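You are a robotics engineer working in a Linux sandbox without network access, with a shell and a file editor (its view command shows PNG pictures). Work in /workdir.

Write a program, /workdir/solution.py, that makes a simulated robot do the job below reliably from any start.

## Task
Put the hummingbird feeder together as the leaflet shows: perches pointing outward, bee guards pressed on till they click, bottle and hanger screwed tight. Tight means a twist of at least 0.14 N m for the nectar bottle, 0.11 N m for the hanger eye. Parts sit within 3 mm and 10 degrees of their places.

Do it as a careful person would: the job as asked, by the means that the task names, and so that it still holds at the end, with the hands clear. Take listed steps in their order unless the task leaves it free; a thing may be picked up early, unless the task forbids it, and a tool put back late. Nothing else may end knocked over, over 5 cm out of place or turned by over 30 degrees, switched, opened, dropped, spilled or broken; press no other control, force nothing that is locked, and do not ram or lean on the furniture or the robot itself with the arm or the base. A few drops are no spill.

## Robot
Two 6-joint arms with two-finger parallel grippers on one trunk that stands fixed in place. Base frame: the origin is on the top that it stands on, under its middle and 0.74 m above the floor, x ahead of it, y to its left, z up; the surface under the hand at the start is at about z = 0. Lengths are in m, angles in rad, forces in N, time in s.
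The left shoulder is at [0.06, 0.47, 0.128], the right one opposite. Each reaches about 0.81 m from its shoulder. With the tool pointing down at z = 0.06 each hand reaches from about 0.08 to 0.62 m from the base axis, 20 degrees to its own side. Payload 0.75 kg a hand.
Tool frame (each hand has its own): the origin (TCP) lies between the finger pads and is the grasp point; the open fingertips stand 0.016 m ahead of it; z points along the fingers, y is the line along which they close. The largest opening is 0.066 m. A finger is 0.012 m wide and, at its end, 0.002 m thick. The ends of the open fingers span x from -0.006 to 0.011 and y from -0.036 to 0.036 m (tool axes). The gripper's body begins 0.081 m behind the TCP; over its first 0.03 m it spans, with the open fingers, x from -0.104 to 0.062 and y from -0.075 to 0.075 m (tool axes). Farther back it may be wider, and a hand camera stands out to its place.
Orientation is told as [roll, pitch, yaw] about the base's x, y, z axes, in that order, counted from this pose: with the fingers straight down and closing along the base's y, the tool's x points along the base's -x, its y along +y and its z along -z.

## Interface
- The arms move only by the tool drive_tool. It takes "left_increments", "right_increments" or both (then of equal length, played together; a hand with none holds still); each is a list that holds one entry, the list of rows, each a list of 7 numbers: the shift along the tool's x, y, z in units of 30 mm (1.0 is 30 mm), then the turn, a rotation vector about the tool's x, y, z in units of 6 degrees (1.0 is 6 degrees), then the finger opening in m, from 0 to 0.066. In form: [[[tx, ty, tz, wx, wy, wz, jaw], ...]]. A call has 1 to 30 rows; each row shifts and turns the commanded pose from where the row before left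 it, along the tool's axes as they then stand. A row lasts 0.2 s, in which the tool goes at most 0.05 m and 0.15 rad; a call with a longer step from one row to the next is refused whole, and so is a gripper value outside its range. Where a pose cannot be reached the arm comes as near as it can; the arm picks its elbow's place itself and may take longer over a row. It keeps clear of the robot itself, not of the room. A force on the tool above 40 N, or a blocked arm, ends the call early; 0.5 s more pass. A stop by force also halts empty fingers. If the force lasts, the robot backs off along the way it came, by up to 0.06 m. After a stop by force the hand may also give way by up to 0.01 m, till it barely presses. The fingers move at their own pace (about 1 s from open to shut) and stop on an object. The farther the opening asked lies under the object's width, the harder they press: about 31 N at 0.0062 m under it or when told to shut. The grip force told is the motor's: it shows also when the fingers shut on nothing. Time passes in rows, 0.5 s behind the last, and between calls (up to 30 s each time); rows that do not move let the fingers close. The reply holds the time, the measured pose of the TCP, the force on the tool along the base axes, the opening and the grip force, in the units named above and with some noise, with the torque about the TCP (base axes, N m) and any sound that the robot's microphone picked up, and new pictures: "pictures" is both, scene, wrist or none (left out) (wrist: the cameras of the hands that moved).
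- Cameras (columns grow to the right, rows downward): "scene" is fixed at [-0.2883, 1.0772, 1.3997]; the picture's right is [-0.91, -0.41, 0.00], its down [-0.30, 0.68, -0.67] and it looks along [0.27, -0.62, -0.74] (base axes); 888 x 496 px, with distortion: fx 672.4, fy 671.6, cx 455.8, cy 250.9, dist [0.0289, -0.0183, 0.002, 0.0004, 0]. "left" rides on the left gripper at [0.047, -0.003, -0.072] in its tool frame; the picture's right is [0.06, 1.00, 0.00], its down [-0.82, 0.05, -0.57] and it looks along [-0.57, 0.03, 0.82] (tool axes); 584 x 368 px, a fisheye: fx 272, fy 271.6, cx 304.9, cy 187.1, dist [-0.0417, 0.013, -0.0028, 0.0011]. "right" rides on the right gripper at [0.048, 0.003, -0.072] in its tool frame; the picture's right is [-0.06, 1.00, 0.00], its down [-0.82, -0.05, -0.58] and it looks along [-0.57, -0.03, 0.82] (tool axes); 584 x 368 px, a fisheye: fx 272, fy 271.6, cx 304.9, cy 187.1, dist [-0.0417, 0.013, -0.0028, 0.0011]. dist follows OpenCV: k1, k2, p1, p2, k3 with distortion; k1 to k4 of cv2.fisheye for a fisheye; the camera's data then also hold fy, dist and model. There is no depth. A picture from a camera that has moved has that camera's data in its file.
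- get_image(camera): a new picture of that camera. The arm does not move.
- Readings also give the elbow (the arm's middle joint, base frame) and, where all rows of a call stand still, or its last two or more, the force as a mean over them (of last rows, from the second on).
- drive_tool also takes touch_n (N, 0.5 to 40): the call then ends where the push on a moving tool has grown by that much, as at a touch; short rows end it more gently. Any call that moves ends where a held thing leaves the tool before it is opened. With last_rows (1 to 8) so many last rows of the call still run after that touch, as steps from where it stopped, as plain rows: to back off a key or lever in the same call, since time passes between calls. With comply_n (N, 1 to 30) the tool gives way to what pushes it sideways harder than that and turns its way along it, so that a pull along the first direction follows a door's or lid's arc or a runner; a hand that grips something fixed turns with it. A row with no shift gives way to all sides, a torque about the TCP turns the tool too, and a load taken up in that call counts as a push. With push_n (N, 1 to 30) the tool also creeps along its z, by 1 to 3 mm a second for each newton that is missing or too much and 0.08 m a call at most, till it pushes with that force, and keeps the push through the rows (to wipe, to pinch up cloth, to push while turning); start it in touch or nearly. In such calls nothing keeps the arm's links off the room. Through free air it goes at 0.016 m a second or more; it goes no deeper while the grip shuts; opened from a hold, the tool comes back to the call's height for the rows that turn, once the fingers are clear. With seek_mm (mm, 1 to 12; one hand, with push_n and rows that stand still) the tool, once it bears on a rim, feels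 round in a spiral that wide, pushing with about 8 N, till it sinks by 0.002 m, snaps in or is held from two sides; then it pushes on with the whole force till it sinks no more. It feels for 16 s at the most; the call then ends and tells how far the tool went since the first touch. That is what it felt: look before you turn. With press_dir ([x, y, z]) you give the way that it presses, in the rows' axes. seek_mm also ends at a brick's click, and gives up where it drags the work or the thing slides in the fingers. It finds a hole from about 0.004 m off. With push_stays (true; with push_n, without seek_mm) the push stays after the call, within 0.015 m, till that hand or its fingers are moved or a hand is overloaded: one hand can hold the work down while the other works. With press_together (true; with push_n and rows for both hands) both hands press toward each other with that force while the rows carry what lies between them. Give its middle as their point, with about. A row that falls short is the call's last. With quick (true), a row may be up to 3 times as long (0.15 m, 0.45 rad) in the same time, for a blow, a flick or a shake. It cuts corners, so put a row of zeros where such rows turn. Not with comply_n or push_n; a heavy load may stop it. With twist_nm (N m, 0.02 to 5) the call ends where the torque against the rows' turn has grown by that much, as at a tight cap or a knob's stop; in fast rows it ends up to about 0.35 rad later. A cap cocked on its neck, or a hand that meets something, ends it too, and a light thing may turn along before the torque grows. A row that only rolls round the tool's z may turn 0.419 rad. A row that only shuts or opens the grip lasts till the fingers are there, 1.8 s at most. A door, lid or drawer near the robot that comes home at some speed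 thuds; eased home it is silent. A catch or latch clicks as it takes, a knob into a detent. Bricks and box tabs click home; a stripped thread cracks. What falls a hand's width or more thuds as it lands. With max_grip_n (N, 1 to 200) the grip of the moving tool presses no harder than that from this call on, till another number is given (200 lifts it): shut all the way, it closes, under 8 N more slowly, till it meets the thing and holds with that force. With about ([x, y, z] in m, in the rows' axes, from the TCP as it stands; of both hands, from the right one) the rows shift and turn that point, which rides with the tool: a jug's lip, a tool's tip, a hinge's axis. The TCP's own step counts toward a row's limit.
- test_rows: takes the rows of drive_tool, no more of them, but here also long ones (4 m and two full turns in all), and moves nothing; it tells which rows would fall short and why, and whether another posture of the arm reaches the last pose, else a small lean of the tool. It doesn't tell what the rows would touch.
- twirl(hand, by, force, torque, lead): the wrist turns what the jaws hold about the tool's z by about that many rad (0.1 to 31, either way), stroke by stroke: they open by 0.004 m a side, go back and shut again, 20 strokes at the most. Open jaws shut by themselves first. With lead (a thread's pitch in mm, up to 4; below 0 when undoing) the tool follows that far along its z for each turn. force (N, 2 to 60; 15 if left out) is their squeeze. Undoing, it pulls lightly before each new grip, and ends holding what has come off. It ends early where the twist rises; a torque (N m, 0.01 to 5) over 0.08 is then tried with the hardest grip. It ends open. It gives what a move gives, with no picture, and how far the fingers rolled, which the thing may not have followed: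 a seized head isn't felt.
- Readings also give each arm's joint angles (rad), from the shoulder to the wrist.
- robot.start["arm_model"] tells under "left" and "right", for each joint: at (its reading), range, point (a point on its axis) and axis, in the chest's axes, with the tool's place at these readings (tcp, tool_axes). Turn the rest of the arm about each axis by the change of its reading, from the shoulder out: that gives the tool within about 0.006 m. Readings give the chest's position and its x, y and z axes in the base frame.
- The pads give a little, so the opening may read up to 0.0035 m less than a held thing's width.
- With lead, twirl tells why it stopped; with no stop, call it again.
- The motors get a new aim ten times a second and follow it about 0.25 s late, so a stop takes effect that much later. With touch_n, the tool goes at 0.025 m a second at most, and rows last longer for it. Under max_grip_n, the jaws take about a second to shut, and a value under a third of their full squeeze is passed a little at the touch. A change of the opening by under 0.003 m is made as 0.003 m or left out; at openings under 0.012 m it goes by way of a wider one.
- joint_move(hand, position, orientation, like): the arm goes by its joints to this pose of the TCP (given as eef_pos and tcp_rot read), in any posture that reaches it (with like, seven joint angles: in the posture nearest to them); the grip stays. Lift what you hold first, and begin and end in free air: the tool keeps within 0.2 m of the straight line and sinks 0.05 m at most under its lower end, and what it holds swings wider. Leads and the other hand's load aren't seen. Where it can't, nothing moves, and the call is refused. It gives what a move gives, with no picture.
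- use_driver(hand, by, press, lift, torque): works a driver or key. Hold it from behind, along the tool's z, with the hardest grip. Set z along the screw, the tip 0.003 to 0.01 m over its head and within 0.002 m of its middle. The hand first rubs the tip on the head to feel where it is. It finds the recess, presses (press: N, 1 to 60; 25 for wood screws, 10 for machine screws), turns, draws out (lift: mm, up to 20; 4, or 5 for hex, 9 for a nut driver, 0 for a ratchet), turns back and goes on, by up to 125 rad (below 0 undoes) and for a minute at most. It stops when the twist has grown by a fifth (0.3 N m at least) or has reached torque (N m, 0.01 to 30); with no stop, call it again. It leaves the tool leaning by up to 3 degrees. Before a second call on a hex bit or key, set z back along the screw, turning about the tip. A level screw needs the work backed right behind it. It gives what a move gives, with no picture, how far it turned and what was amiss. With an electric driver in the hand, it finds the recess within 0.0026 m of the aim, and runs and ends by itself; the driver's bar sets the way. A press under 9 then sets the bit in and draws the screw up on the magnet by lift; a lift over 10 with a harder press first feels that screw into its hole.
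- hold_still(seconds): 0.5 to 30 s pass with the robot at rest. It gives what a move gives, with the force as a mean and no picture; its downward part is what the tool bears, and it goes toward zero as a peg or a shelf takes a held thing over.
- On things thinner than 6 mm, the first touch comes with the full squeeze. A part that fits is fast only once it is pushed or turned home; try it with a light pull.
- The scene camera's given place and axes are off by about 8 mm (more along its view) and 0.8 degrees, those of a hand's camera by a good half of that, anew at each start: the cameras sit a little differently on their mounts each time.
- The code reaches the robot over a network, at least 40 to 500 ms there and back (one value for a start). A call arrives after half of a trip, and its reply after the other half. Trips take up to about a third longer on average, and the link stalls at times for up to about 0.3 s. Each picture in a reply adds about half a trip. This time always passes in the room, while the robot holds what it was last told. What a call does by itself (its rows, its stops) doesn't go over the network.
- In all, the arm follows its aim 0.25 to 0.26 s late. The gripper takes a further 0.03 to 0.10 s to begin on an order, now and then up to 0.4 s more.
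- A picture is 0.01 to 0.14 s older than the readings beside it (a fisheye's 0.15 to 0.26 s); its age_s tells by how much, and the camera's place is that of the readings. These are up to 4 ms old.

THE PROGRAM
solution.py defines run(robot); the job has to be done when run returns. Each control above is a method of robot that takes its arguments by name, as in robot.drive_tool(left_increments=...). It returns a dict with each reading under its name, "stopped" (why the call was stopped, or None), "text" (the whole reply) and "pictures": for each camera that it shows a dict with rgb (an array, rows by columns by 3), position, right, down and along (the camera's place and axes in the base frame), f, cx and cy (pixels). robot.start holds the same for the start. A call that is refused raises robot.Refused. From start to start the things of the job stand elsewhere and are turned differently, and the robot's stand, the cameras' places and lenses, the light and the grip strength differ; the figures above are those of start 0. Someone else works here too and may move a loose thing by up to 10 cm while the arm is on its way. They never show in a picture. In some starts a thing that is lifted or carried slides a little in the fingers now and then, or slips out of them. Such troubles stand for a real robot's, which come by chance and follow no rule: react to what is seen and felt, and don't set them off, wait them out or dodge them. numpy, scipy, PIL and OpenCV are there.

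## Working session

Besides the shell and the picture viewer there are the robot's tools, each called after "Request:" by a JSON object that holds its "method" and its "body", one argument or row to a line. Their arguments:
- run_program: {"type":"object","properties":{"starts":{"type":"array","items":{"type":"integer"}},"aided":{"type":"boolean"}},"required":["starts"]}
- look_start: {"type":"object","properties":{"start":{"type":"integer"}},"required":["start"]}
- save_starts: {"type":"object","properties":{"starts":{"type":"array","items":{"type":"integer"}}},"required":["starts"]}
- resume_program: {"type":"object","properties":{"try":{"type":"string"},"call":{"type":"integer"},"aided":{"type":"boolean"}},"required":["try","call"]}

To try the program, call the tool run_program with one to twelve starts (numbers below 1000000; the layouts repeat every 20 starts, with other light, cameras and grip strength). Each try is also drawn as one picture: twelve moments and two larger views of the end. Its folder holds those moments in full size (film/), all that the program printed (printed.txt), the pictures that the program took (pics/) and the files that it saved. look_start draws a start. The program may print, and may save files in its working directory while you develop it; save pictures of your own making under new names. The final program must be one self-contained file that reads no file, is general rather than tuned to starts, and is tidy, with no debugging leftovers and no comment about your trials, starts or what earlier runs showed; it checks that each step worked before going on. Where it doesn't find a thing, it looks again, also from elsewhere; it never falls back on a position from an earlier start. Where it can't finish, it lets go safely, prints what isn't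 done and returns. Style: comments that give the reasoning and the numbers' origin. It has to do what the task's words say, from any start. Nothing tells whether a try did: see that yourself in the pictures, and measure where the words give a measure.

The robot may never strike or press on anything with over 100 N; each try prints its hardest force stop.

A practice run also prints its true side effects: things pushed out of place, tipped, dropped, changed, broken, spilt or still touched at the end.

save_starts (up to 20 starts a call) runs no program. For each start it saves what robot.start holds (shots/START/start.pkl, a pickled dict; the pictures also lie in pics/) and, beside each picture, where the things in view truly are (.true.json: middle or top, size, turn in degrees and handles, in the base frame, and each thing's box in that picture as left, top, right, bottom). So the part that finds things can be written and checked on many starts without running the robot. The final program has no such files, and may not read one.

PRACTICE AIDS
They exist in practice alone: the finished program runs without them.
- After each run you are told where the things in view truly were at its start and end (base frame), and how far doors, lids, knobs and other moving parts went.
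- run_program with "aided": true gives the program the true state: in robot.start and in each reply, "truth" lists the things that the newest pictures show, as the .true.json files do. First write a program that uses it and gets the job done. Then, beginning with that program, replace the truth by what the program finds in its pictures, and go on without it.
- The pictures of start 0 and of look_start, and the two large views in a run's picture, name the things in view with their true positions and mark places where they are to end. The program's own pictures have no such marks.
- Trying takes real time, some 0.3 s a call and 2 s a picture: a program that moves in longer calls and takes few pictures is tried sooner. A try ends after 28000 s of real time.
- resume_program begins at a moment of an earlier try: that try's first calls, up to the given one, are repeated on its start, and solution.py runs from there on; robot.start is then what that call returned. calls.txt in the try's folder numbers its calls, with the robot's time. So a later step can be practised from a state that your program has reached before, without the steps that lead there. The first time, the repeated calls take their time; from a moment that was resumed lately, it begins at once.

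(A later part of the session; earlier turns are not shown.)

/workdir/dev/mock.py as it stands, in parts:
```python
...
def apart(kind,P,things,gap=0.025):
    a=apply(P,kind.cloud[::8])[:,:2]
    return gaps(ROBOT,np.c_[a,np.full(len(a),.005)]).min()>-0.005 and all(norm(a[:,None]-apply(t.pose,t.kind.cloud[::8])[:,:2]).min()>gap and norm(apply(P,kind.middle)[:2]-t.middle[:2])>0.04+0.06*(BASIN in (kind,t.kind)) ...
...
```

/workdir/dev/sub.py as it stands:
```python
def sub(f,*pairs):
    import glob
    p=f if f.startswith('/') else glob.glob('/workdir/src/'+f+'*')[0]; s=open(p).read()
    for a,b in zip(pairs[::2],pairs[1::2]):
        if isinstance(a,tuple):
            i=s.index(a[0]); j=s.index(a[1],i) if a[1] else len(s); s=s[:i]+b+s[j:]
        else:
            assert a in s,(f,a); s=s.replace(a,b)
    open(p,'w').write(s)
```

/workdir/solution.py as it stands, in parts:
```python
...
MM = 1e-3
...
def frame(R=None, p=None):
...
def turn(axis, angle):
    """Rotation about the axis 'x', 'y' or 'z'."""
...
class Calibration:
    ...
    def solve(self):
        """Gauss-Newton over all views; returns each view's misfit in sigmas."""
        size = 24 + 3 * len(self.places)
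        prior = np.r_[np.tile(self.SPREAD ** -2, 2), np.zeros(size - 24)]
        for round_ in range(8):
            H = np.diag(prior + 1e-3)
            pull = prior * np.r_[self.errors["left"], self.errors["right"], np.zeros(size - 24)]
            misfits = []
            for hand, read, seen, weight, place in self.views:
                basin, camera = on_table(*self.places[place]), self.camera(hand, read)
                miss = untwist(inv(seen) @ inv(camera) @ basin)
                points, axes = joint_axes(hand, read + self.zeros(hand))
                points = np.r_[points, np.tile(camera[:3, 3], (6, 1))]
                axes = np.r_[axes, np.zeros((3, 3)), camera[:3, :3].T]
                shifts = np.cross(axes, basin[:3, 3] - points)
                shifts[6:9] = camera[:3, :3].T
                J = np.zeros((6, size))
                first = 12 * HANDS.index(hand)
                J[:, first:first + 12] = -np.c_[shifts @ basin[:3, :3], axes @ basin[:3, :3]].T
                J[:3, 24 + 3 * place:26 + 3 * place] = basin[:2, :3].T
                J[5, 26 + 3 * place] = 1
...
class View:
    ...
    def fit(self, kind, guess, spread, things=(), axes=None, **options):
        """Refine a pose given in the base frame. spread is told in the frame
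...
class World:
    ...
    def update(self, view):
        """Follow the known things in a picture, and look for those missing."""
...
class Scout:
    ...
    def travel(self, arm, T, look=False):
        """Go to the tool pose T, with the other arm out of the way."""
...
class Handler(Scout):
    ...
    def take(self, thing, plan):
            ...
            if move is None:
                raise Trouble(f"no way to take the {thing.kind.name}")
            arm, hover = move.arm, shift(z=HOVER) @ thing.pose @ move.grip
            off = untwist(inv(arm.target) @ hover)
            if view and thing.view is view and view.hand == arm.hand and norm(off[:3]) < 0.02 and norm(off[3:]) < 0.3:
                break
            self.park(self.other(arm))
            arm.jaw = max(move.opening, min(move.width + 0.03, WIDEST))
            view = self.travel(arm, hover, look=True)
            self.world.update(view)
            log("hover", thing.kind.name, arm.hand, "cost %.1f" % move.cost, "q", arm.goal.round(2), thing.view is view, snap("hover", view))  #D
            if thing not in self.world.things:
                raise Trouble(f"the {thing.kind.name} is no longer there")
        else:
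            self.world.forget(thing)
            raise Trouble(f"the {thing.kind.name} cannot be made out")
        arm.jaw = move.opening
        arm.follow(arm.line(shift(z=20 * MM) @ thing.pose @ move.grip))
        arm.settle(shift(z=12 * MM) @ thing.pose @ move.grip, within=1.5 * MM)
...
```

```bash
cd /workdir && python3 - <<'E'
exec(open('/workdir/dev/sub.py').read())
sub('80','''            view = self.travel(arm, hover, look=True)
            self.world.update(view)
''','''            view, thing.range = self.travel(arm, hover, look=True), np.inf
            self.world.update(view)
''')
sub('90','''        fits = []
        for guess in [first, pose] + [frame(p=sign * 4 * MM * axis) @ first for axis in axes for sign in (1, -1)]:
            fits.append(view.fit(shape, guess, spread, others, reaches=(10, 7, 5, 3, 2, 2)))
            if fits[-1].share > 0.78:
                break
''','''        # A fit finds its way from some 3 mm off, so guesses lie 4 mm apart.
        near = [first, pose] + [frame(p=sign * 4 * MM * axis) @ first for axis in axes for sign in (1, -1)]
        far = [frame(p=8 * MM * turn("z", k * np.pi / 6)[:3, 0]) @ first for k in range(12)]
        fits = []
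        for guess in near + far:
            fits.append(view.fit(shape, guess, spread, others, reaches=(10, 7, 5, 3, 2, 2)))
            if max(fit.share for fit in fits) > (0.78 if len(fits) < len(near) else 0.6):
                break
''')
E
cat > dev/final.sh <<'E'
#!/bin/bash
# builds the final solution.py: no dev lines
cd /workdir; cat src/[0-9]*.py | grep -v '#D$' > solution.py; python3 -m py_compile solution.py && wc -l solution.py && python3 dev/check.py
E
chmod +x dev/final.sh; dev/final.sh; sed -n 1,420p solution.py
```

```text
2329 solution.py
unused local side joint_axes
unused local points __init__
unused local ring flower_solids
unused local to_camera covers
unused local reach locate
unused local way before
unused local spot calibrate
unused local attempt calibrate
unused local trouble work
unused local covered check_seats
unused local taken vacant
unused globals ['run']
unknown attrs ['BORDER_REPLICATE', 'CC_STAT_WIDTH', 'GaussianBlur', 'INTER_CUBIC', 'MORPH_OPEN', 'Refused', 'arm', 'as_euler', 'as_matrix', 'as_rotvec', 'aside', 'at', 'choice', 'connectedComponentsWithStats', 'default_rng', 'dilate', 'fillConvexPoly', 'findall', 'from_euler', 'from_matrix', 'from_rotvec', 'grip', 'islice', 'lift', 'morphologyEx', 'namedtuple', 'pitch', 'poses', 'product', 'remap', 'suppress', 'svd', 'test_rows', 'tight']
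unused methods []
import collections
import contextlib
import itertools
import re

import cv2
import numpy as np
from scipy.ndimage import gaussian_filter1d, minimum_filter1d, uniform_filter
from scipy.spatial.transform import Rotation

MM = 1e-3
DEG = np.pi / 180
HANDS = ("left", "right")


class Trouble(Exception):
    """A step did not work; the caller tries again or gives up."""


# ---------------------------------------------------------------------------
# Poses are 4 x 4 matrices; a twist is a shift followed by a rotation vector.
# ---------------------------------------------------------------------------

def frame(R=None, p=None):
    T = np.eye(4)
    if R is not None:
        T[:3, :3] = R
    if p is not None:
        T[:3, 3] = p
    return T


def shift(x=0.0, y=0.0, z=0.0):
    return frame(p=(x, y, z))


def turn(axis, angle):
    """Rotation about the axis 'x', 'y' or 'z'."""
    i, j = {"x": (1, 2), "y": (2, 0), "z": (0, 1)}[axis]
    T = np.eye(4)
    T[i, i] = T[j, j] = np.cos(angle)
    T[j, i] = np.sin(angle)
    T[i, j] = -T[j, i]
    return T


def inv(T):
    return frame(T[:3, :3].T, -T[:3, :3].T @ T[:3, 3])


def apply(T, points):
    return points @ T[:3, :3].T + T[:3, 3]


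def twist(x):
    return frame(Rotation.from_rotvec(x[3:]).as_matrix(), x[:3])


def untwist(T):
    return np.r_[T[:3, 3], Rotation.from_matrix(T[:3, :3]).as_rotvec()]


def on_table(x, y, yaw):
    return shift(x, y) @ turn("z", yaw)


def heading(T):
    return np.arctan2(T[1, 0], T[0, 0])


def wrap(angle, period=2 * np.pi):
    return (angle + period / 2) % period - period / 2


def norm(v):
    return np.linalg.norm(v, axis=-1)


def between(A, B, share):
    """The pose that share of the way from A to B."""
    return A @ twist(share * untwist(inv(A) @ B))


# The tool pose that the robot reports as roll = pitch = yaw = 0.
DOWN = np.diag([-1.0, 1.0, -1.0, 1.0])


# ---------------------------------------------------------------------------
# Kinematics. Lengths and ranges are those of robot.start["arm_model"]; the
# six joints are waist, shoulder, elbow, forearm roll, wrist pitch, hand roll.
# ---------------------------------------------------------------------------

SIDE = {"left": -1, "right": 1}          # the left arm mirrors the right one
SHOULDER = {hand: np.array([0.06, -0.47 * side, 0.1281]) for hand, side in SIDE.items()}
UPPER_ARM = np.array([0.06, 0.0, 0.3])
FOREARM = 0.3
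WRIST_TO_TCP = 0.19968

# Narrower than the true ranges: off the stops, off the stretched elbow
# (0.196) and off the straight wrist (0), where the arm cannot be steered.
JOINT_LOW = np.array([-1.6, -1.4, 0.50, -2.0, 0.40, -2.95])
JOINT_HIGH = np.array([2.6, 1.17, 2.75, 2.0, 2.12, 2.95])


def links(hand, q):
    """The frames behind each of the six joints, and the tool's."""
    side = SIDE[hand]
    waist = frame(p=SHOULDER[hand]) @ turn("z", side * q[0])
    shoulder = waist @ turn("y", q[1])
    elbow = shoulder @ frame(p=UPPER_ARM) @ turn("y", q[2])
    forearm = elbow @ shift(z=FOREARM) @ turn("z", side * q[3])
    wrist = forearm @ turn("y", q[4])
    roll = wrist @ turn("z", side * q[5])
    return waist, shoulder, elbow, forearm, wrist, roll, roll @ shift(z=WRIST_TO_TCP)


def forward(hand, q):
    return links(hand, q)[-1]


def inverse(hand, T):
    """Joint angles (elbow up, wrist bent down) for a tool pose or an array
    of them; NaN where it is out of reach."""
    x, y, z = np.moveaxis(T[..., :3, 3] - T[..., :3, 2] * WRIST_TO_TCP - SHOULDER[hand], -1, 0)
    upper, crank = norm(UPPER_ARM), np.arctan2(UPPER_ARM[0], UPPER_ARM[2])
    cos = (x * x + y * y + z * z - upper ** 2 - FOREARM ** 2) / (2 * upper * FOREARM)
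    bend = np.arccos(np.where(np.abs(cos) <= 1, cos, np.nan))
    waist = np.arctan2(y, x)
    shoulder = (np.arctan2(np.hypot(x, y), z) - crank
                - np.arctan2(FOREARM * np.sin(bend), upper + FOREARM * cos))
    # The rows of the tool's rotation as the forearm sees it.
    slope, turned = (shoulder + bend + crank)[..., None], waist[..., None]
    out = np.cos(turned) * T[..., 0, :3] + np.sin(turned) * T[..., 1, :3]
    across = np.cos(turned) * T[..., 1, :3] - np.sin(turned) * T[..., 0, :3]
    under = np.cos(slope) * out - np.sin(slope) * T[..., 2, :3]
    ahead = np.sin(slope) * out + np.cos(slope) * T[..., 2, :3]
    side = SIDE[hand]
    return np.stack([side * waist, shoulder, bend + crank,
                     side * np.arctan2(across[..., 2], under[..., 2]),
                     np.arccos(np.clip(ahead[..., 2], -1, 1)),
                     side * np.arctan2(ahead[..., 1], -ahead[..., 0])], -1)


def strain(q):
    """How awkward a posture is: it grows toward the limits, and is inf beyond."""
    room = np.minimum(q - JOINT_LOW, JOINT_HIGH - q)
    cost = (np.maximum(1 - room / [0.3, 0.3, 0.55, 1.6, 0.45, 0.4], 0) ** 2 @ [1, 1, 3, 2, 2, 0.5])
    return np.where((room >= 0).all(-1), cost, np.inf)


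def joint_axes(hand, q):
    """A point on each joint's axis and its direction, in the base frame."""
    frames, side = links(hand, q)[:6], SIDE[hand]
    axes = [F[:3, 1] if k in (1, 2, 4) else side * F[:3, 2] for k, F in enumerate(frames)]
    return np.array([F[:3, 3] for F in frames]), np.array(axes)


def reading(reply, hand):
    """The six joint angles; the reply's third is a place holder."""
    return np.delete(reply[hand + "_joint angles"], 2)


# ---------------------------------------------------------------------------
# Vision: a thing's pose is found by fitting the outline of its model to the
# edges in a hand camera's picture.
# ---------------------------------------------------------------------------

WOOD = np.array([197.0, 163.0, 106.0])


# How much a colour is that of a part: about 0 for the wood, 1 for the part.

def red(c):
    return (c[..., 0] - 2 * c[..., 1] + c[..., 2]) / (c.sum(-1) + 30) / 0.28


def yellow(c):
    """Deeper than the wood or, where glare makes it as pale, less orange."""
    r, g, b = np.moveaxis(c, -1, 0)
    return np.maximum(((np.minimum(r, g) - b) / (r + g + b + 30) - 0.12) / 0.15,
                      np.minimum((g - b - 0.66 * (r - b)) / 18, (r - b - 30) / 50))


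def white(c):
    return np.minimum((c[..., 2] / (c.sum(-1) + 1) - 0.228) / 0.085, (c[..., 1] - 50) / 60)


def green(c):
    return ((c[..., 1] - c[..., 0]) / (c.sum(-1) + 30) + 0.06) / 0.19


def black(c):
    return (125 - c.max(-1)) / 75 - np.maximum(np.maximum(green(c) - 0.2, red(c)) - 0.3, 0)


def wood(c):
    """The table top, also in shadow."""
    return 1 - np.max([red(c), yellow(c), white(c), green(c), black(c)], 0)


def shade(c):
    """Wood in deep shadow, as in the drying block's hole."""
    return np.minimum((155 - c[..., 1]) / 90, (c[..., 0] - c[..., 2]) / (c.sum(-1) + 30) / 0.2) - np.maximum(
        np.maximum(red(c), yellow(c)) - 0.45, 0) * 3


def any_colour(c):
    return np.ones(c.shape[:-1])


class Picture:
    """A fisheye picture and its lens."""

    def __init__(self, data):
        # Exposure and colour cast differ from camera to camera, so the picture
        # is scaled till the table top, its commonest warm colour, reads WOOD.
        rgb = data["rgb"].astype(np.float32)
        r, g, b = np.moveaxis(rgb[::3, ::3], 2, 0)
        warm = (r > 1.03 * g) & (r < 1.45 * g) & (b < 0.78 * g) & (b > 0.45 * g) & (g > 45)
        level = np.percentile(rgb[::3, ::3][warm], 60, axis=0) if warm.sum() > 500 else WOOD
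        self.rgb = (rgb * WOOD / level).astype(np.float32)
        self.size = np.array(self.rgb.shape[1::-1])
        self.focal = np.array([data["f"], data["fy"]])
        self.centre = np.array([data["cx"], data["cy"]])
        self.dist = np.array(data["dist"])
        self.masks = {}

    def stretch(self, angle):
        return 1 + angle ** 2 * np.polyval(self.dist[3::-1], angle ** 2)

    def project(self, points):
        radius = np.hypot(points[..., 0], points[..., 1]) + 1e-12
        angle = np.arctan2(radius, points[..., 2])
        scale = angle * self.stretch(angle) / radius
        return points[..., :2] * scale[..., None] * self.focal + self.centre

    def rays(self, pixels):
        flat = (np.asarray(pixels, float) - self.centre) / self.focal
        angle = radius = norm(flat) + 1e-12
        for _ in range(5):
            angle = radius / self.stretch(angle)
        return np.concatenate([flat * (np.sin(angle) / radius)[..., None],
                               np.cos(angle)[..., None]], -1)

    def inside(self, pixels, margin=4):
        """Within the frame and the lens's image circle (about 283 px)."""
        return (((pixels > margin) & (pixels < self.size - 1 - margin)).all(-1)
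                & (norm(pixels - self.centre) < 268 - margin))

    def pick(self, layer, pixels):
        """The values of a picture-sized array at the nearest pixels."""
        column, row = np.moveaxis(np.clip(np.round(pixels), 0, self.size - 1).astype(int), -1, 0)
        return layer[row, column]

    def mask(self, colour):
        if colour not in self.masks:
            self.masks[colour] = colour(cv2.GaussianBlur(self.rgb, (0, 0), 0.7)) > 0.5
        return self.masks[colour]

    def sample(self, pixels):
        pixels = pixels.astype(np.float32)
        return cv2.remap(self.rgb, pixels[..., 0], pixels[..., 1], cv2.INTER_CUBIC,
                         borderMode=cv2.BORDER_REPLICATE)

    def edges(self, pixels, normals, reach):
        """The four strongest colour edges along each normal within reach:
        their offsets, strengths, and the colours just inside and outside."""
        steps = np.arange(-reach - 3, reach + 3.01, 0.5)
        line = pixels[:, None] + normals[:, None] * steps[:, None]
        along = (normals[:, ::-1] * [1, -1])[:, None]
        colour = sum(self.sample(line + k * along) for k in (-1, 0, 1)) / 3
        # Green counts most: it is the sharpest and least noisy channel.
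        slope = norm(gaussian_filter1d(colour, 1.3, axis=1, order=1) * [1.4, 2.0, 1.2])
        core = slope[:, 6:-6]
        peaks = np.where((core > slope[:, 5:-7]) & (core >= slope[:, 7:-5]) & (core > 2.5), core, 0)
        i, j = np.arange(len(pixels))[:, None], np.argsort(-peaks, 1)[:, :4]
        strength, j = peaks[i, j], j + 6
        a, b, c = slope[i, j - 1], slope[i, j], slope[i, j + 1]
        offset = steps[j] + 0.25 * (a - c) / np.minimum(a - 2 * b + c, -1e-6)
        return offset, strength, colour[i, j - 4], colour[i, j + 4]


def skin(rings, colour=None):
    """A solid from rings of points (rings x points x 3): its vertices, its
    four-cornered faces, and its edges with the faces on their two sides."""
    count, n = rings.shape[:2]
    i, j = (a.ravel() for a in np.meshgrid(np.arange(count - 1), np.arange(n), indexing="ij"))
    faces = np.stack([i * n + j, i * n + (j + 1) % n, (i + 1) * n + (j + 1) % n, (i + 1) * n + j], 1)
    lengthwise = np.stack([faces[:, 0], faces[:, 3], i * n + j, i * n + (j - 1) % n], 1)
    around = np.stack([faces[:, 0], faces[:, 1], i * n + j, (i - 1) * n + j], 1)[i > 0]
    return rings.reshape(-1, 3), faces, np.vstack([lengthwise, around]), colour


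def lathe(profile, n, colour=None, T=np.eye(4), scale=(1, 1)):
    """A solid of revolution from (radius, height) pairs in mm, which run
    outward, upward and inward. With n = 4 the radius is a box's half width."""
    radius, height = np.array(profile, float).T[..., None] * MM
    angle = (np.arange(n) + 0.5) * 2 * np.pi / n
    radius = radius * (np.sqrt(2) if n == 4 else 1 + (np.pi / n) ** 2 / 3)
    rings = np.stack([radius * np.cos(angle) * scale[0], radius * np.sin(angle) * scale[1],
                      height * np.ones(n)], -1)
    return skin(apply(T, rings), colour)


class Mesh:
    def __init__(self, solids):
        self.colours = [solid[3] for solid in solids]
        first_vertex = np.cumsum([0] + [len(solid[0]) for solid in solids])
        first_face = np.cumsum([0] + [len(solid[1]) for solid in solids])
        self.vertices = np.vstack([solid[0] for solid in solids])
        self.faces = np.vstack([solid[1] + v for solid, v in zip(solids, first_vertex)])
        self.edges = np.vstack([solid[2] + [v, v, f, f]
                                for solid, v, f in zip(solids, first_vertex, first_face)])
        self.solid_of = np.repeat(np.arange(len(solids)), np.diff(first_face))
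        # A solid without a colour hides what is behind it, but shows no edges.
        self.coloured = np.array([colour is not None for colour in self.colours])[self.solid_of]
        corners = self.vertices[self.faces]
        normals = np.cross(corners[:, 2] - corners[:, 0], corners[:, 3] - corners[:, 1])
        self.normals = normals / (norm(normals)[:, None] + 1e-18)
        self.middles = corners.mean(1)
        a, b = self.edges[:, 2], self.edges[:, 3]
        self.crease = (self.normals[a] * self.normals[b]).sum(1) < 0.6
        self.convex = ((self.middles[b] - self.middles[a]) * (self.normals[b] - self.normals[a])).sum(1) > 0

    def scatter(self, count):
        """Points spread evenly over the surface, and the solid of each."""
        a, b, c, d = self.vertices[self.faces].transpose(1, 0, 2)
        area = norm(np.cross(c - a, d - b))
        dice = np.random.default_rng(0)
        k = dice.choice(len(area), count, p=area / area.sum())
        u, v = dice.random((2, count, 1))
        return (1 - v) * ((1 - u) * a[k] + u * b[k]) + v * ((1 - u) * d[k] + u * c[k]), self.solid_of[k]

    def depth(self, T, rays, among=True):
        """Distance along each ray to the mesh at T (camera frame), or to some
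        of its faces; inf for a miss."""
        vertices, normals = apply(T, self.vertices), self.normals @ T[:3, :3].T
        plane = (normals * apply(T, self.middles)).sum(1)
        facing = np.nonzero(among & (plane < 0) & (vertices[self.faces][..., 2].min(1) > 0.002))[0]
        flat = (vertices[:, :2] / np.maximum(vertices[:, 2:], 1e-4))[self.faces[facing]]
        low, high, aim = flat.min(1), flat.max(1), rays[:, :2] / rays[:, 2:]
        i, j = np.nonzero((aim[:, :1] >= low[:, 0]) & (aim[:, :1] <= high[:, 0])
                          & (aim[:, 1:] >= low[:, 1]) & (aim[:, 1:] <= high[:, 1]))
        a = flat[j] - aim[i, None]
        b = np.roll(a, -1, 1)
        hit = (a[..., 0] * b[..., 1] - a[..., 1] * b[..., 0] <= 1e-12).all(1)
        i, face = i[hit], facing[j[hit]]
        depth = np.full(len(rays), np.inf)
        np.minimum.at(depth, i, plane[face] / (normals[face] * rays[i]).sum(1))
        return depth

    def outline(self, picture, T, covers=(), spacing=2.5):
        """Points on the visible contours and creases of the mesh at T. covers
        lists (mesh, pose) of what may stand in front, all in the camera frame."""
        front = ((inv(T)[:3, 3] - self.middles) * self.normals).sum(1) > 0
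        one, other = front[self.edges[:, 2]], front[self.edges[:, 3]]
        edge = np.nonzero(((one != other) & self.convex) | (one & other & self.crease))[0]
        A, B = (apply(T, self.vertices[self.edges[edge, k]]) for k in (0, 1))
        length = norm(picture.project(A) - picture.project(B)) * (np.minimum(A[:, 2], B[:, 2]) > 0.01)
        total = np.cumsum(length)
        at = np.arange(spacing / 2, length.sum() - 1e-6, spacing)
        k = np.searchsorted(total, at)
        share = (1 - (total[k] - at) / length[k])[:, None]
        edge, points = edge[k], A[k] + share * (B[k] - A[k])
        face = np.where(one[edge], self.edges[edge, 2], self.edges[edge, 3])
        pixels = picture.project(points)
        tangent = picture.project(points + 0.01 * (B[k] - A[k])) - pixels
        normals = tangent[:, ::-1] * [1, -1] / norm(tangent)[:, None]
        inward = picture.project(points + 0.05 * (apply(T, self.middles[face]) - points)) - pixels
        normals *= np.where((inward * normals).sum(1) > 0, -1, 1)[:, None]
        distance = norm(points)
        seen = picture.inside(pixels) & (self.depth(T, points / distance[:, None]) > distance - 1.2 * MM)
        seen &= self.coloured[face]
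        for mesh, pose in covers:
            for side in (-3, 3):
                seen[seen] = (mesh.depth(pose, picture.rays((pixels + side * normals)[seen]))
                              > distance[seen] - 0.5 * MM)
        contour = one[edge] != other[edge]
        beside = picture.rays(pixels + normals)
        outer = contour & (self.depth(T, beside, self.coloured) >= self.depth(T, beside, ~self.coloured))
        found = dict(points=apply(inv(T), points), pixels=pixels, normals=normals, contour=contour,
                     outer=outer, solid=self.solid_of[face], edge=edge, share=share)
        return {name: values[seen] for name, values in found.items()}

    def matches(self, picture, line, reach):
        """The picture's edges near each outline point; those whose colours
        cannot belong to the thing get strength 0."""
        offset, strength, inner, outer = picture.edges(line["pixels"], line["normals"], reach)
        fits = np.zeros(offset.shape, bool)
        for colour in set(self.colours) - {None}:
            own = np.isin(line["solid"], [k for k, c in enumerate(self.colours) if c is colour])
            a, b = colour(inner[own]), colour(outer[own])
            fits[own] = np.where(line["outer"][own, None], (a > 0.35) & ((a > b + 0.15) | (colour is any_colour)),
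                                 np.maximum(a, b) > 0.35)
        if reach < 5:
            fits &= strength > 0.3 * strength.max(1, keepdims=True)
        return np.where(fits, offset, 1e3), strength * fits


class Fit:
    """A pose in the camera frame, refined on the picture's edges.

    spread gives the standard deviations of the guess as a twist in the frame
    axes, which is told in the thing's own; reaches are the distances in
    pixels over which edges are sought, round by round."""

    def __init__(self, mesh, picture, guess, spread, covers=(), reaches=(6, 4, 2.5, 2), axes=np.eye(4)):
        self.pose, self.count, self.share, self.inner = guess, 0, 0.0, 0.0
        change = np.kron(np.eye(2), axes[:3, :3])
        change[3:, :3] = np.cross(axes[:3, 3], axes[:3, :3].T).T
        prior = change @ np.diag(1 / np.square(spread)) @ change.T
        self.information = np.zeros((6, 6))
        for reach in reaches:
            line = mesh.outline(picture, self.pose, covers)
            if len(line["pixels"]) < 8:
                return
            offset, strength = mesh.matches(picture, line, reach)
            if reach > 4.5 and line["outer"].sum() > 25:
                # From afar only the outer contour tells by its colours which edge is which.
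                strength = strength * line["outer"][:, None]
```

```bash
cd /workdir && sed -n 420,800p solution.py
```

```text
                strength = strength * line["outer"][:, None]
            every = np.arange(len(offset))
            for _ in range(4):
                points = apply(self.pose, line["points"])
                moved = [((picture.project(points + step) - line["pixels"]) * line["normals"]).sum(1)
                         for step in np.r_[np.zeros((1, 3)), 1e-5 * np.eye(3)]]
                slope = (np.array(moved[1:]) - moved[0]).T / 1e-5 @ self.pose[:3, :3]
                J = np.c_[slope, np.cross(line["points"], slope)]
                miss = moved[0][:, None] - offset
                nearest = np.abs(miss).argmin(1)
                miss = miss[every, nearest]
                weight = (np.minimum(strength[every, nearest] / 15, 1)
                          / (1 + (miss / max(0.5, reach / 3)) ** 2) ** 2)
                self.information = J.T @ (J * weight[:, None])
                pull = J.T @ (weight * miss) + prior @ untwist(inv(guess) @ self.pose)
                self.pose = self.pose @ twist(-np.linalg.solve(self.information + prior, pull))
        self.line, self.good = line, np.abs(miss) < 0.9
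        self.count = int(self.good[line["outer"]].sum())
        # The shares of the outer contour and of the inner lines that lie on edges.
        self.share = self.count / max(line["outer"].sum(), 1)
        self.inner = self.good[~line["outer"]].sum() / max((~line["outer"]).sum(), 1)


# ---------------------------------------------------------------------------
# The hand, in the tool frame, as measured in the other hand's pictures.
# ---------------------------------------------------------------------------

# A finger's cross sections in mm: z, the span in x, and the span in y counted
# outward from the opening. Its inner face slants, so it grips with its end.
FINGER = np.array([[-75, -19, 22, 3.6, 25], [-46, -24.2, 21, 6.3, 28.7],
                   [-15, -12.9, 14.4, 3.1, 15.6], [15.9, -1.6, 8.4, 0, 1.5]])
FINGERTIP = np.array([3.4, 0, 15.9]) * MM
WIDEST = 0.066


def finger_sections(heights, opening, side):
    x0, x1, y0, y1 = (np.interp(heights, FINGER[:, 0], FINGER[:, k]) * MM for k in range(1, 5))
    y0, y1 = np.sort([side * (opening / 2 + y0), side * (opening / 2 + y1)], 0)
    z = np.array(heights) * MM
    return np.array([(x1, y1, z), (x0, y1, z), (x0, y0, z), (x1, y0, z)]).transpose(2, 0, 1)


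def fingers_mesh(opening):
    """Both fingers with their knuckles: what they hide from the camera."""
    solids = []
    for side in (1, -1):
        rings = finger_sections(FINGER[:, 0], opening, side)
        solids.append(skin(np.r_[rings, [np.tile(rings[-1].mean(0), (4, 1))]]))
        knuckle = shift(17 * MM, side * (opening / 2 + 17.5 * MM), -46 * MM) @ turn("x", np.pi / 2)
        solids.append(lathe([(0, -12), (11.5, -12), (11.5, 12), (0, 12)], 12, T=knuckle))
    return Mesh(solids)


def finger_balls(opening):
    """Small balls (x, y, z, radius) on the fingers' edges, closest near the tips."""
    corners = np.concatenate([finger_sections([15.9, 10, 3, -5, -15, -30, -46, -60], opening, side)
                              for side in (1, -1)])
    points = np.r_[corners.reshape(-1, 3), (corners[:, ::2] + corners[:, 1::2]).reshape(-1, 3) / 2]
    return np.c_[points, MM * np.interp(points[:, 2], [-0.06, 0.016], [5, 1.2])]


# Balls round the rail, the two cameras and the wrist, with 4 mm to spare.
BODY = [0, 0, 0, 4 * MM] + MM * np.array(
    [(x, y, -86, 19) for x in (-15, 15) for y in (-66, -44, -22, 0, 22, 44, 66)]
    + [(50, 0, -80, 15), (-45, 0, -118, 22)]
    + [(x, y, z, 22) for x, z in ((-78, -120), (-104, -108)) for y in (-8, 8)]
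    + [(0, 0, z, 30) for z in (-115, -145, -175)] + [(0, 0, -200, 45)])


def arm_balls(hand, q, extra):
    """Balls round the forearm and hand; extra are further ones in the tool frame."""
    frames = links(hand, q)
    balls = np.r_[BODY, extra]
    forearm = np.linspace(frames[2][:3, 3], frames[3][:3, 3], 7)
    return np.r_[np.c_[apply(frames[-1], balls[:, :3]), balls[:, 3]], np.c_[forearm, np.full(7, 0.036)]]


# ---------------------------------------------------------------------------
# The parts. Their sizes, in mm, were measured by fitting these shapes to
# close pictures. Each part's origin is the middle of its underside as it
# sits in the feeder, with z upward; a perch points along its x.
# ---------------------------------------------------------------------------

SPOKES = [turn("z", k * np.pi / 2) for k in range(4)]
PORT, PORT_TOP = 46 * MM, 40 * MM
PEG, TAB_TOP, PEG_TOP = 79 * MM, 4.5 * MM, 17.2 * MM
COLLAR_TOP = 46 * MM
CAP_TOP, STUD_TOP = 130 * MM, 163.7 * MM       # on the bottle, from its mouth


def basin_solids():
    solids = [lathe([(0, 0), (53, 0), (57, 3), (60, 7), (63, 11), (65.7, 15), (66.6, 19), (66.4, 22.5),
                     (65.2, 25.5), (63.9, 28), (19.45, 28), (19.45, 46), (16.55, 46), (16.55, 24.7),
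                     (0, 24.7)], 64, red)]
    for spoke in SPOKES:
        solids += [
            lathe([(5.5, 28.01), (4.55, 28.01), (4.55, 38.8), (3, 40), (1.85, 40), (1.85, 28), (0, 28)],
                  16, red, spoke @ shift(PORT)),
            lathe([(3.9, 4.51), (2.9, 4.51), (2.9, 15.1), (1.9, 17.2), (0, 17.2)], 4, red, spoke @ shift(PEG)),
            lathe([(0, 0), (1, 0), (1, 4.5), (0, 4.5)], 4, red, spoke @ shift(63.9 * MM), (23.9, 7.8))]
    return solids


def flower_solids():
    angle = np.arange(48) * np.pi / 24
    off = wrap(angle, np.pi / 3)

    def ring(tip, notch, z):
        """Six round petals with these radii at their tips and between them."""
        middle = (tip ** 2 - notch ** 2) / (2 * tip - np.sqrt(3) * notch)
        radius = middle * np.cos(off) + np.sqrt((tip - middle) ** 2 - (middle * np.sin(off)) ** 2)
        return np.c_[radius * np.cos(angle), radius * np.sin(angle), np.full(48, z)] * MM

    return [skin(np.array([ring(*size) for size in (
        (5.05, 5.05, 0), (15.8, 12.6, 0), (17.3, 14.1, 10.2), (16.3, 12.5, 10.2),
        (7.4, 7.4, 5.2), (5.05, 5.05, 5.2), (5.05, 5.05, 0))]), white)]


def perch_solids():
    return [lathe([(3.3, 0), (7, 0), (7, 12.5), (3.3, 12.5), (3.3, 0)], 4, red),
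            lathe([(0, 5), (3.1, 5), (3.1, 30), (0, 30)], 12, red, shift(z=2.7 * MM) @ turn("y", np.pi / 2)),
            lathe([(0, -20.85), (1.9, -20.85), (3.05, -19.7), (3.05, 19.7), (1.9, 20.85), (0, 20.85)],
                  12, red, shift(30.05 * MM, 0, 2.7 * MM) @ turn("x", np.pi / 2))]


def bottle_solids():
    return [lathe([(0, 125), (27.9, 125), (28.3, 112), (28.4, 126.3), (24.6, 130), (0, 130)], 48, red),
            lathe([(0, 130), (2.8, 130), (2.8, 163.7), (0, 163.7)], 12, any_colour),
            lathe([(0, 0), (13.2, 0), (13.2, 17.2), (16.8, 23.2), (21.5, 29.2), (24, 35.2), (25.7, 43.2),
                   (25.7, 124), (0, 124)], 36, white)]


def eye_solids():
    angle = np.arange(13) * np.pi / 6
    return [lathe([(0, 8), (4.2, 8), (4.2, 0), (10.55, 0), (7.7, 14.8), (0, 14.8)], 32, black),
            lathe(np.c_[13.05 + 3.05 * np.cos(angle), 3.05 * np.sin(angle)], 36, black,
                  shift(z=26.6 * MM) @ turn("x", np.pi / 2))]


class Grips:
    """Ways to hold a part: the tool's pose in the part's frame, the width
    between the fingers there, and a cost for the second-best ways."""

    def __init__(self, centred=False):
        """centred: the part is to lie on the hand's roll axis, for screwing."""
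        self.tool, self.width, self.cost = np.zeros((0, 4, 4)), np.zeros(0), np.zeros(0)
        self.pinch = FINGERTIP * [0.25 if centred else 1, 1, 1]
        self.within = np.array([0.8 if centred else 1.8, 2.5, 1.8]) * MM

    def add(self, height, width, yaws, tilts, depth=2.5, cost=0.0, at=(0, 0), rest=np.eye(4)):
        """Fingers across the part at that height and place, their ends depth past
        it; the hand leans by each of the tilts (degrees) from above. All this is
        told for the part in that rest."""
        tool = [inv(rest) @ frame(p=np.r_[at, height] * MM) @ turn("z", yaw * DEG) @ turn("y", tilt * DEG)
                @ DOWN @ frame(p=[0, 0, depth * MM] - self.pinch) for yaw in yaws for tilt in tilts]
        self.tool = np.r_[self.tool, tool]
        self.width = np.r_[self.width, np.full(len(tool), width * MM)]
        self.cost = np.r_[self.cost, np.full(len(tool), cost)]
        return self


class Kind:
    """One sort of part. hull lists upright cylinders (x, y, radius, bottom,
    top) that enclose it, period is the turn about z after which it looks the
    same (0: any), and rests are the poses in which it can lie on the table,
    the usual one first."""

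    def __init__(self, name, count, solids, hull, period, grips=None, rests=(np.eye(4),)):
        self.name, self.count, self.period, self.grips, self.rests = name, count, period, grips, rests
        self.mesh, self.colour = Mesh(solids), solids[0][3]
        self.close = self       # what of it is fitted from close by
        self.hull = np.array(hull, float) * MM
        self.cloud, self.cloud_solid = self.mesh.scatter(400)
        self.middle = (self.mesh.vertices.min(0) + self.mesh.vertices.max(0)) / 2
        self.radius = norm(self.mesh.vertices - self.middle).max()
        # How far a guess of its pose on the table may be off (base axes). The
        # height is left somewhat free, as the calibration is not perfect.
        round_ = period == 0 and rests[0][2, 2] > 0.9
        self.spread = np.r_[8 * MM, 8 * MM, 2 * MM, 0.008, 0.008, 0.001 if round_ and len(rests) == 1 else 0.3]
        self.share = 0.57       # of its outline that a true fit finds at the least


def lying(height, tilt, spin=0):
    """A rest with the origin at that height (mm) and z tilted toward x (degrees)."""
    return shift(z=height * MM) @ turn("y", tilt * DEG) @ turn("z", spin * DEG)


LEANS = range(-50, 51, 10)
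ROUND = range(0, 360, 15)


def by_hub():
    """The grips for seating a perch. Its bar serves only to fetch it from a tight spot."""
    return Grips().add(7, 14, (0, 180), LEANS).add(10.5, 14, (90, 270), LEANS, cost=2)


BASIN = Kind("basin", 1, basin_solids(),
             [(0, 0, 66.6, 0, 25), (0, 0, 64.5, 25, 28), (0, 0, 19.5, 28, 46)]
             + [(*(spoke[:2, 0] * r), radius, low, high) for spoke in SPOKES
                for r, radius, low, high in ((46, 4.6, 28, 40), (79, 4.1, 4.5, 17.2), (79, 11.5, 0, 4.5))],
             np.pi / 2, Grips().add(41, 38.9, ROUND, LEANS, depth=4))
FLOWER = Kind("flower", 4, flower_solids(), [(0, 0, 17.3, 0, 10.2)], np.pi / 3,
              Grips().add(5, 32, range(0, 360, 60), LEANS).add(6.5, 32, range(0, 360, 60), LEANS, cost=0.3))
GUARD = Kind("bee guard", 4, [lathe([(0, 0), (7.7, 0), (7.55, 15.25), (2.16, 15.25), (2.16, 8), (0, 8)], 32, yellow)],
             [(0, 0, 7.8, 0, 15.3)], 0, Grips().add(11.7, 15.3, ROUND, LEANS, depth=3).add(12.7, 15.3, ROUND, LEANS, cost=0.5),
             [np.eye(4), lying(7.7, 90)])
PERCH = Kind("perch", 4, perch_solids(),
             [(0, 0, 9, 0, 12.7), (13, 0, 4, 0, 6), (21, 0, 4, 0, 6)]
             + [(30, y, 4.5, 0, 6) for y in (-18, -9, 0, 9, 18)],
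             2 * np.pi, by_hub().add(5.5, 41.7, (0, 180), (-20, -10, 0, 10, 20), cost=4, at=(31, 0))
             .add(6, 6.1, (90, 270), (-30, -20, 20, 30), cost=4, at=(30, -15))
             .add(6, 6.1, (90, 270), (-30, -20, 20, 30), cost=4, at=(30, 15)))
BOTTLE = Kind("nectar bottle", 1, bottle_solids(),
              [(0, 0, 29, 30, 130), (0, 0, 23, 18, 30), (0, 0, 16, 0, 18), (0, 0, 3, 130, 164)], 0,
              Grips().add(88, 55.4, ROUND, [*range(-65, 66, 5), -105, -90, -75, 75, 90, 105], depth=10),
              [lying(25.3, 88.5)])
MOAT = Kind("ant moat", 1, [lathe([(3.4, 0), (24.1, 0), (27.4, 20.2), (24.3, 20.2), (22.4, 4.4), (8.1, 4.4),
                                   (8.1, 24.3), (3.4, 24.3), (3.4, 0)], 48, green)],
            [(0, 0, 27.4, 0, 20.2), (0, 0, 8.1, 20.2, 24.3)], 0, Grips().add(14, 54, ROUND, LEANS))
EYE_LYING = lying(10.4, 100, 90)
EYE = Kind("hanger eye", 1, eye_solids(),
           [(0, 0, 10.6, 0, 14.8)] + [(x, 0, 4.5, 14, 40) for x in (-12, -4, 4, 12)], np.pi,
           Grips().add(26.6, 32.2, (90, 270), range(-160, 161, 5), depth=1.5)
           .add(5, 43.6, (90, 270), range(-20, 21, 10), cost=6, at=(20.3, 0), rest=EYE_LYING),
           [EYE_LYING, np.eye(4)])
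BLOCK = Kind("drying block", 1, [lathe([(14, 0), (36, 0), (36, 21), (14, 21), (14, 0)], 48, any_colour)],
             [(0, 0, 36, 0, 21)], 0)
# The bottle may lie with its neck on the block, 5 degrees out of level. Its
# glass shows a faint outline, and only against the table; from close by, cap
# and stud must do.
BOTTLE.spread[2:5], BOTTLE.share = (3 * MM, 0.05, 0.05), 0.47
BOTTLE.close = Kind("cap", 1, bottle_solids()[:2] + [lathe([(0, 95), (27.5, 95), (27.5, 124), (0, 124)], 48)], [], 0)
BY_CAP = Grips(centred=True).add(121, 56.8, ROUND, [0], depth=4)
BY_WALL = Grips().add(14, 54, ROUND, (-10, 0, 10))     # leaning more, the moat would hide the cap
BY_NUT = Grips(centred=True).add(4, 19.6, (0, 180), [0], depth=0)
BY_RING = Grips(centred=True).add(16.3, 6.1, (0, 180), [0], depth=0)       # like a wing nut
ON_GUARD = Grips().add(15.25, 0, ROUND, [0], depth=0)       # shut fingertips on its top
ON_HUB = Grips().add(12.5, 0, ROUND, range(-20, 21, 10), depth=0, at=(-3, 0))
# A perch hangs on its peg with some play, and droops the more, the higher it is wedged.
HANGING = [shift(7 * MM, 0, rise * MM) @ turn("y", droop * DEG) @ shift(-7 * MM)
           for rise, droop in ((0, 7), (3, 15), (7, 28))]
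KINDS = (BASIN, BOTTLE, MOAT, PERCH, FLOWER, GUARD, EYE, BLOCK)


# ---------------------------------------------------------------------------
# Calibration. The hand lies some degrees from where it is read, mostly
# because each joint's zero is off. Pictures of the basin from several sides
# give these zeros and the seat of each camera.
# ---------------------------------------------------------------------------

class Calibration:
    # Expected size of the six zero errors, then of the camera's seat (shift,
    # turn); together they make the 2 to 6 degrees that the robot is known for.
    SPREAD = np.r_[0.02, 0.01, 0.015, 0.05, 0.04, 0.05, [3 * MM] * 3, [0.007] * 3]
    # What is left over in a single view: encoder steps and sag.
    SCATTER = np.diag(np.r_[[0.4 * MM] * 3, [0.002] * 3] ** 2)

    def __init__(self, start):
        self.errors = {hand: np.zeros(12) for hand in HANDS}
        self.seat = {}
        for hand in HANDS:
            data = start["pictures"][hand]
            U, _, V = np.linalg.svd(np.array([data["right"], data["down"], data["along"]]).T)
            tool = frame(Rotation.from_euler("xyz", start[hand + "_tcp_rot"]).as_matrix(),
                         start[hand + "_eef_pos"]) @ DOWN
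            self.seat[hand] = inv(tool) @ frame(U @ V, data["position"])
        self.places = []        # x, y, yaw of the basin wherever it has stood
        self.views = []

    def zeros(self, hand):
        return self.errors[hand][:6]

    def mount(self, hand):
        """The camera in the tool frame."""
        return self.seat[hand] @ twist(self.errors[hand][6:])

    def camera(self, hand, read):
        return forward(hand, read + self.zeros(hand)) @ self.mount(hand)

    def add(self, hand, read, fit):
        """Take in a view of the basin. If it does not agree with the others,
        the basin has been moved, and a new place is begun."""
        weight = np.linalg.inv(4 * np.linalg.inv(fit.information + np.eye(6)) + self.SCATTER)
        if self.places:
            before = dict(self.errors), list(self.places)
            quarters = np.round((self.places[-1][2] - heading(fit.place)) / BASIN.period)
            spin = turn("z", quarters * BASIN.period)
            change = np.kron(np.eye(2), spin[:3, :3])
            self.views.append((hand, read, fit.pose @ spin, change.T @ weight @ change, len(self.places) - 1))
            misfit = self.solve()
            if misfit[-1] < 4 and np.abs(self.errors[hand] / self.SPREAD).max() < 4:
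                return
            self.views.pop()
            self.errors, self.places = before
        self.places.append(np.r_[fit.place[:2, 3], heading(fit.place)])
        self.views.append((hand, read, fit.pose, weight, len(self.places) - 1))
        self.solve()

    def solve(self):
        """Gauss-Newton over all views; returns each view's misfit in sigmas."""
        size = 24 + 3 * len(self.places)
        prior = np.r_[np.tile(self.SPREAD ** -2, 2), np.zeros(size - 24)]
        for round_ in range(8):
            H = np.diag(prior + 1e-3)
            pull = prior * np.r_[self.errors["left"], self.errors["right"], np.zeros(size - 24)]
            misfits = []
            for hand, read, seen, weight, place in self.views:
                basin, camera = on_table(*self.places[place]), self.camera(hand, read)
                miss = untwist(inv(seen) @ inv(camera) @ basin)
                points, axes = joint_axes(hand, read + self.zeros(hand))
                points = np.r_[points, np.tile(camera[:3, 3], (6, 1))]
                axes = np.r_[axes, np.zeros((3, 3)), camera[:3, :3].T]
                shifts = np.cross(axes, basin[:3, 3] - points)
                shifts[6:9] = camera[:3, :3].T
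                J = np.zeros((6, size))
                first = 12 * HANDS.index(hand)
                J[:, first:first + 12] = -np.c_[shifts @ basin[:3, :3], axes @ basin[:3, :3]].T
                J[:3, 24 + 3 * place:26 + 3 * place] = basin[:2, :3].T
                J[5, 26 + 3 * place] = 1
                misfits.append(np.sqrt(miss @ weight @ miss / 6))
                weight = weight / (1 + (misfits[-1] / 2) ** 2 * (round_ > 1))
                H += J.T @ weight @ J
                pull += J.T @ weight @ miss
            step = -np.linalg.solve(H, pull)
            for k, hand in enumerate(HANDS):
                self.errors[hand] = self.errors[hand] + step[12 * k:12 * k + 12]
            self.places = list(np.array(self.places) + step[24:].reshape(-1, 3))
        return np.array(misfits)


# ---------------------------------------------------------------------------
# Finding things in a picture.
# ---------------------------------------------------------------------------

# How far a guess may be off before the calibration, when the camera may be
# turned by 6 degrees.
UNCALIBRATED = np.r_[[20 * MM] * 3, 0.1, 0.1, 0.3]


class View:
    """A picture with the readings that belong to it."""

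    def __init__(self, arm, data):
        self.hand, self.calibration = arm.hand, arm.calibration
        self.picture, self.read, self.fingers = Picture(data), arm.read, fingers_mesh(arm.opening)

    @property
    def camera(self):
        return self.calibration.camera(self.hand, self.read)

    @property
    def tool(self):
        return forward(self.hand, self.read + self.calibration.zeros(self.hand))

    def pixels(self, points):
        return self.picture.project(apply(inv(self.camera), points))

    def ground(self, pixels, height):
        """Where the rays through these pixels meet that height."""
        camera = self.camera
        rays = self.picture.rays(pixels) @ camera[:3, :3].T
        return camera[:3, 3] + rays * ((height - camera[2, 3]) / np.minimum(rays[..., 2:], -0.05))

    def covers(self, things):
        """The fingers and these things as meshes in the camera frame."""
        to_camera = inv(self.camera)
        return ([(self.fingers, inv(self.calibration.mount(self.hand)))]
                + [(thing.kind.mesh, to_camera @ thing.pose) for thing in things])

    def sees(self, points, things=()):
        """Which points are in the picture and not hidden by fingers or things."""
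        local = apply(inv(self.camera), points)
        seen = self.picture.inside(self.picture.project(local)) & (local[:, 2] > 0.02)
        for mesh, pose in self.covers(things):
            distance = norm(local[seen])
            seen[seen] = mesh.depth(pose, local[seen] / distance[:, None]) > distance
        return seen

    def fit(self, kind, guess, spread, things=(), axes=None, **options):
        """Refine a pose given in the base frame. spread is told in the frame
        axes, or else along the base's axes and about the thing's middle."""
```

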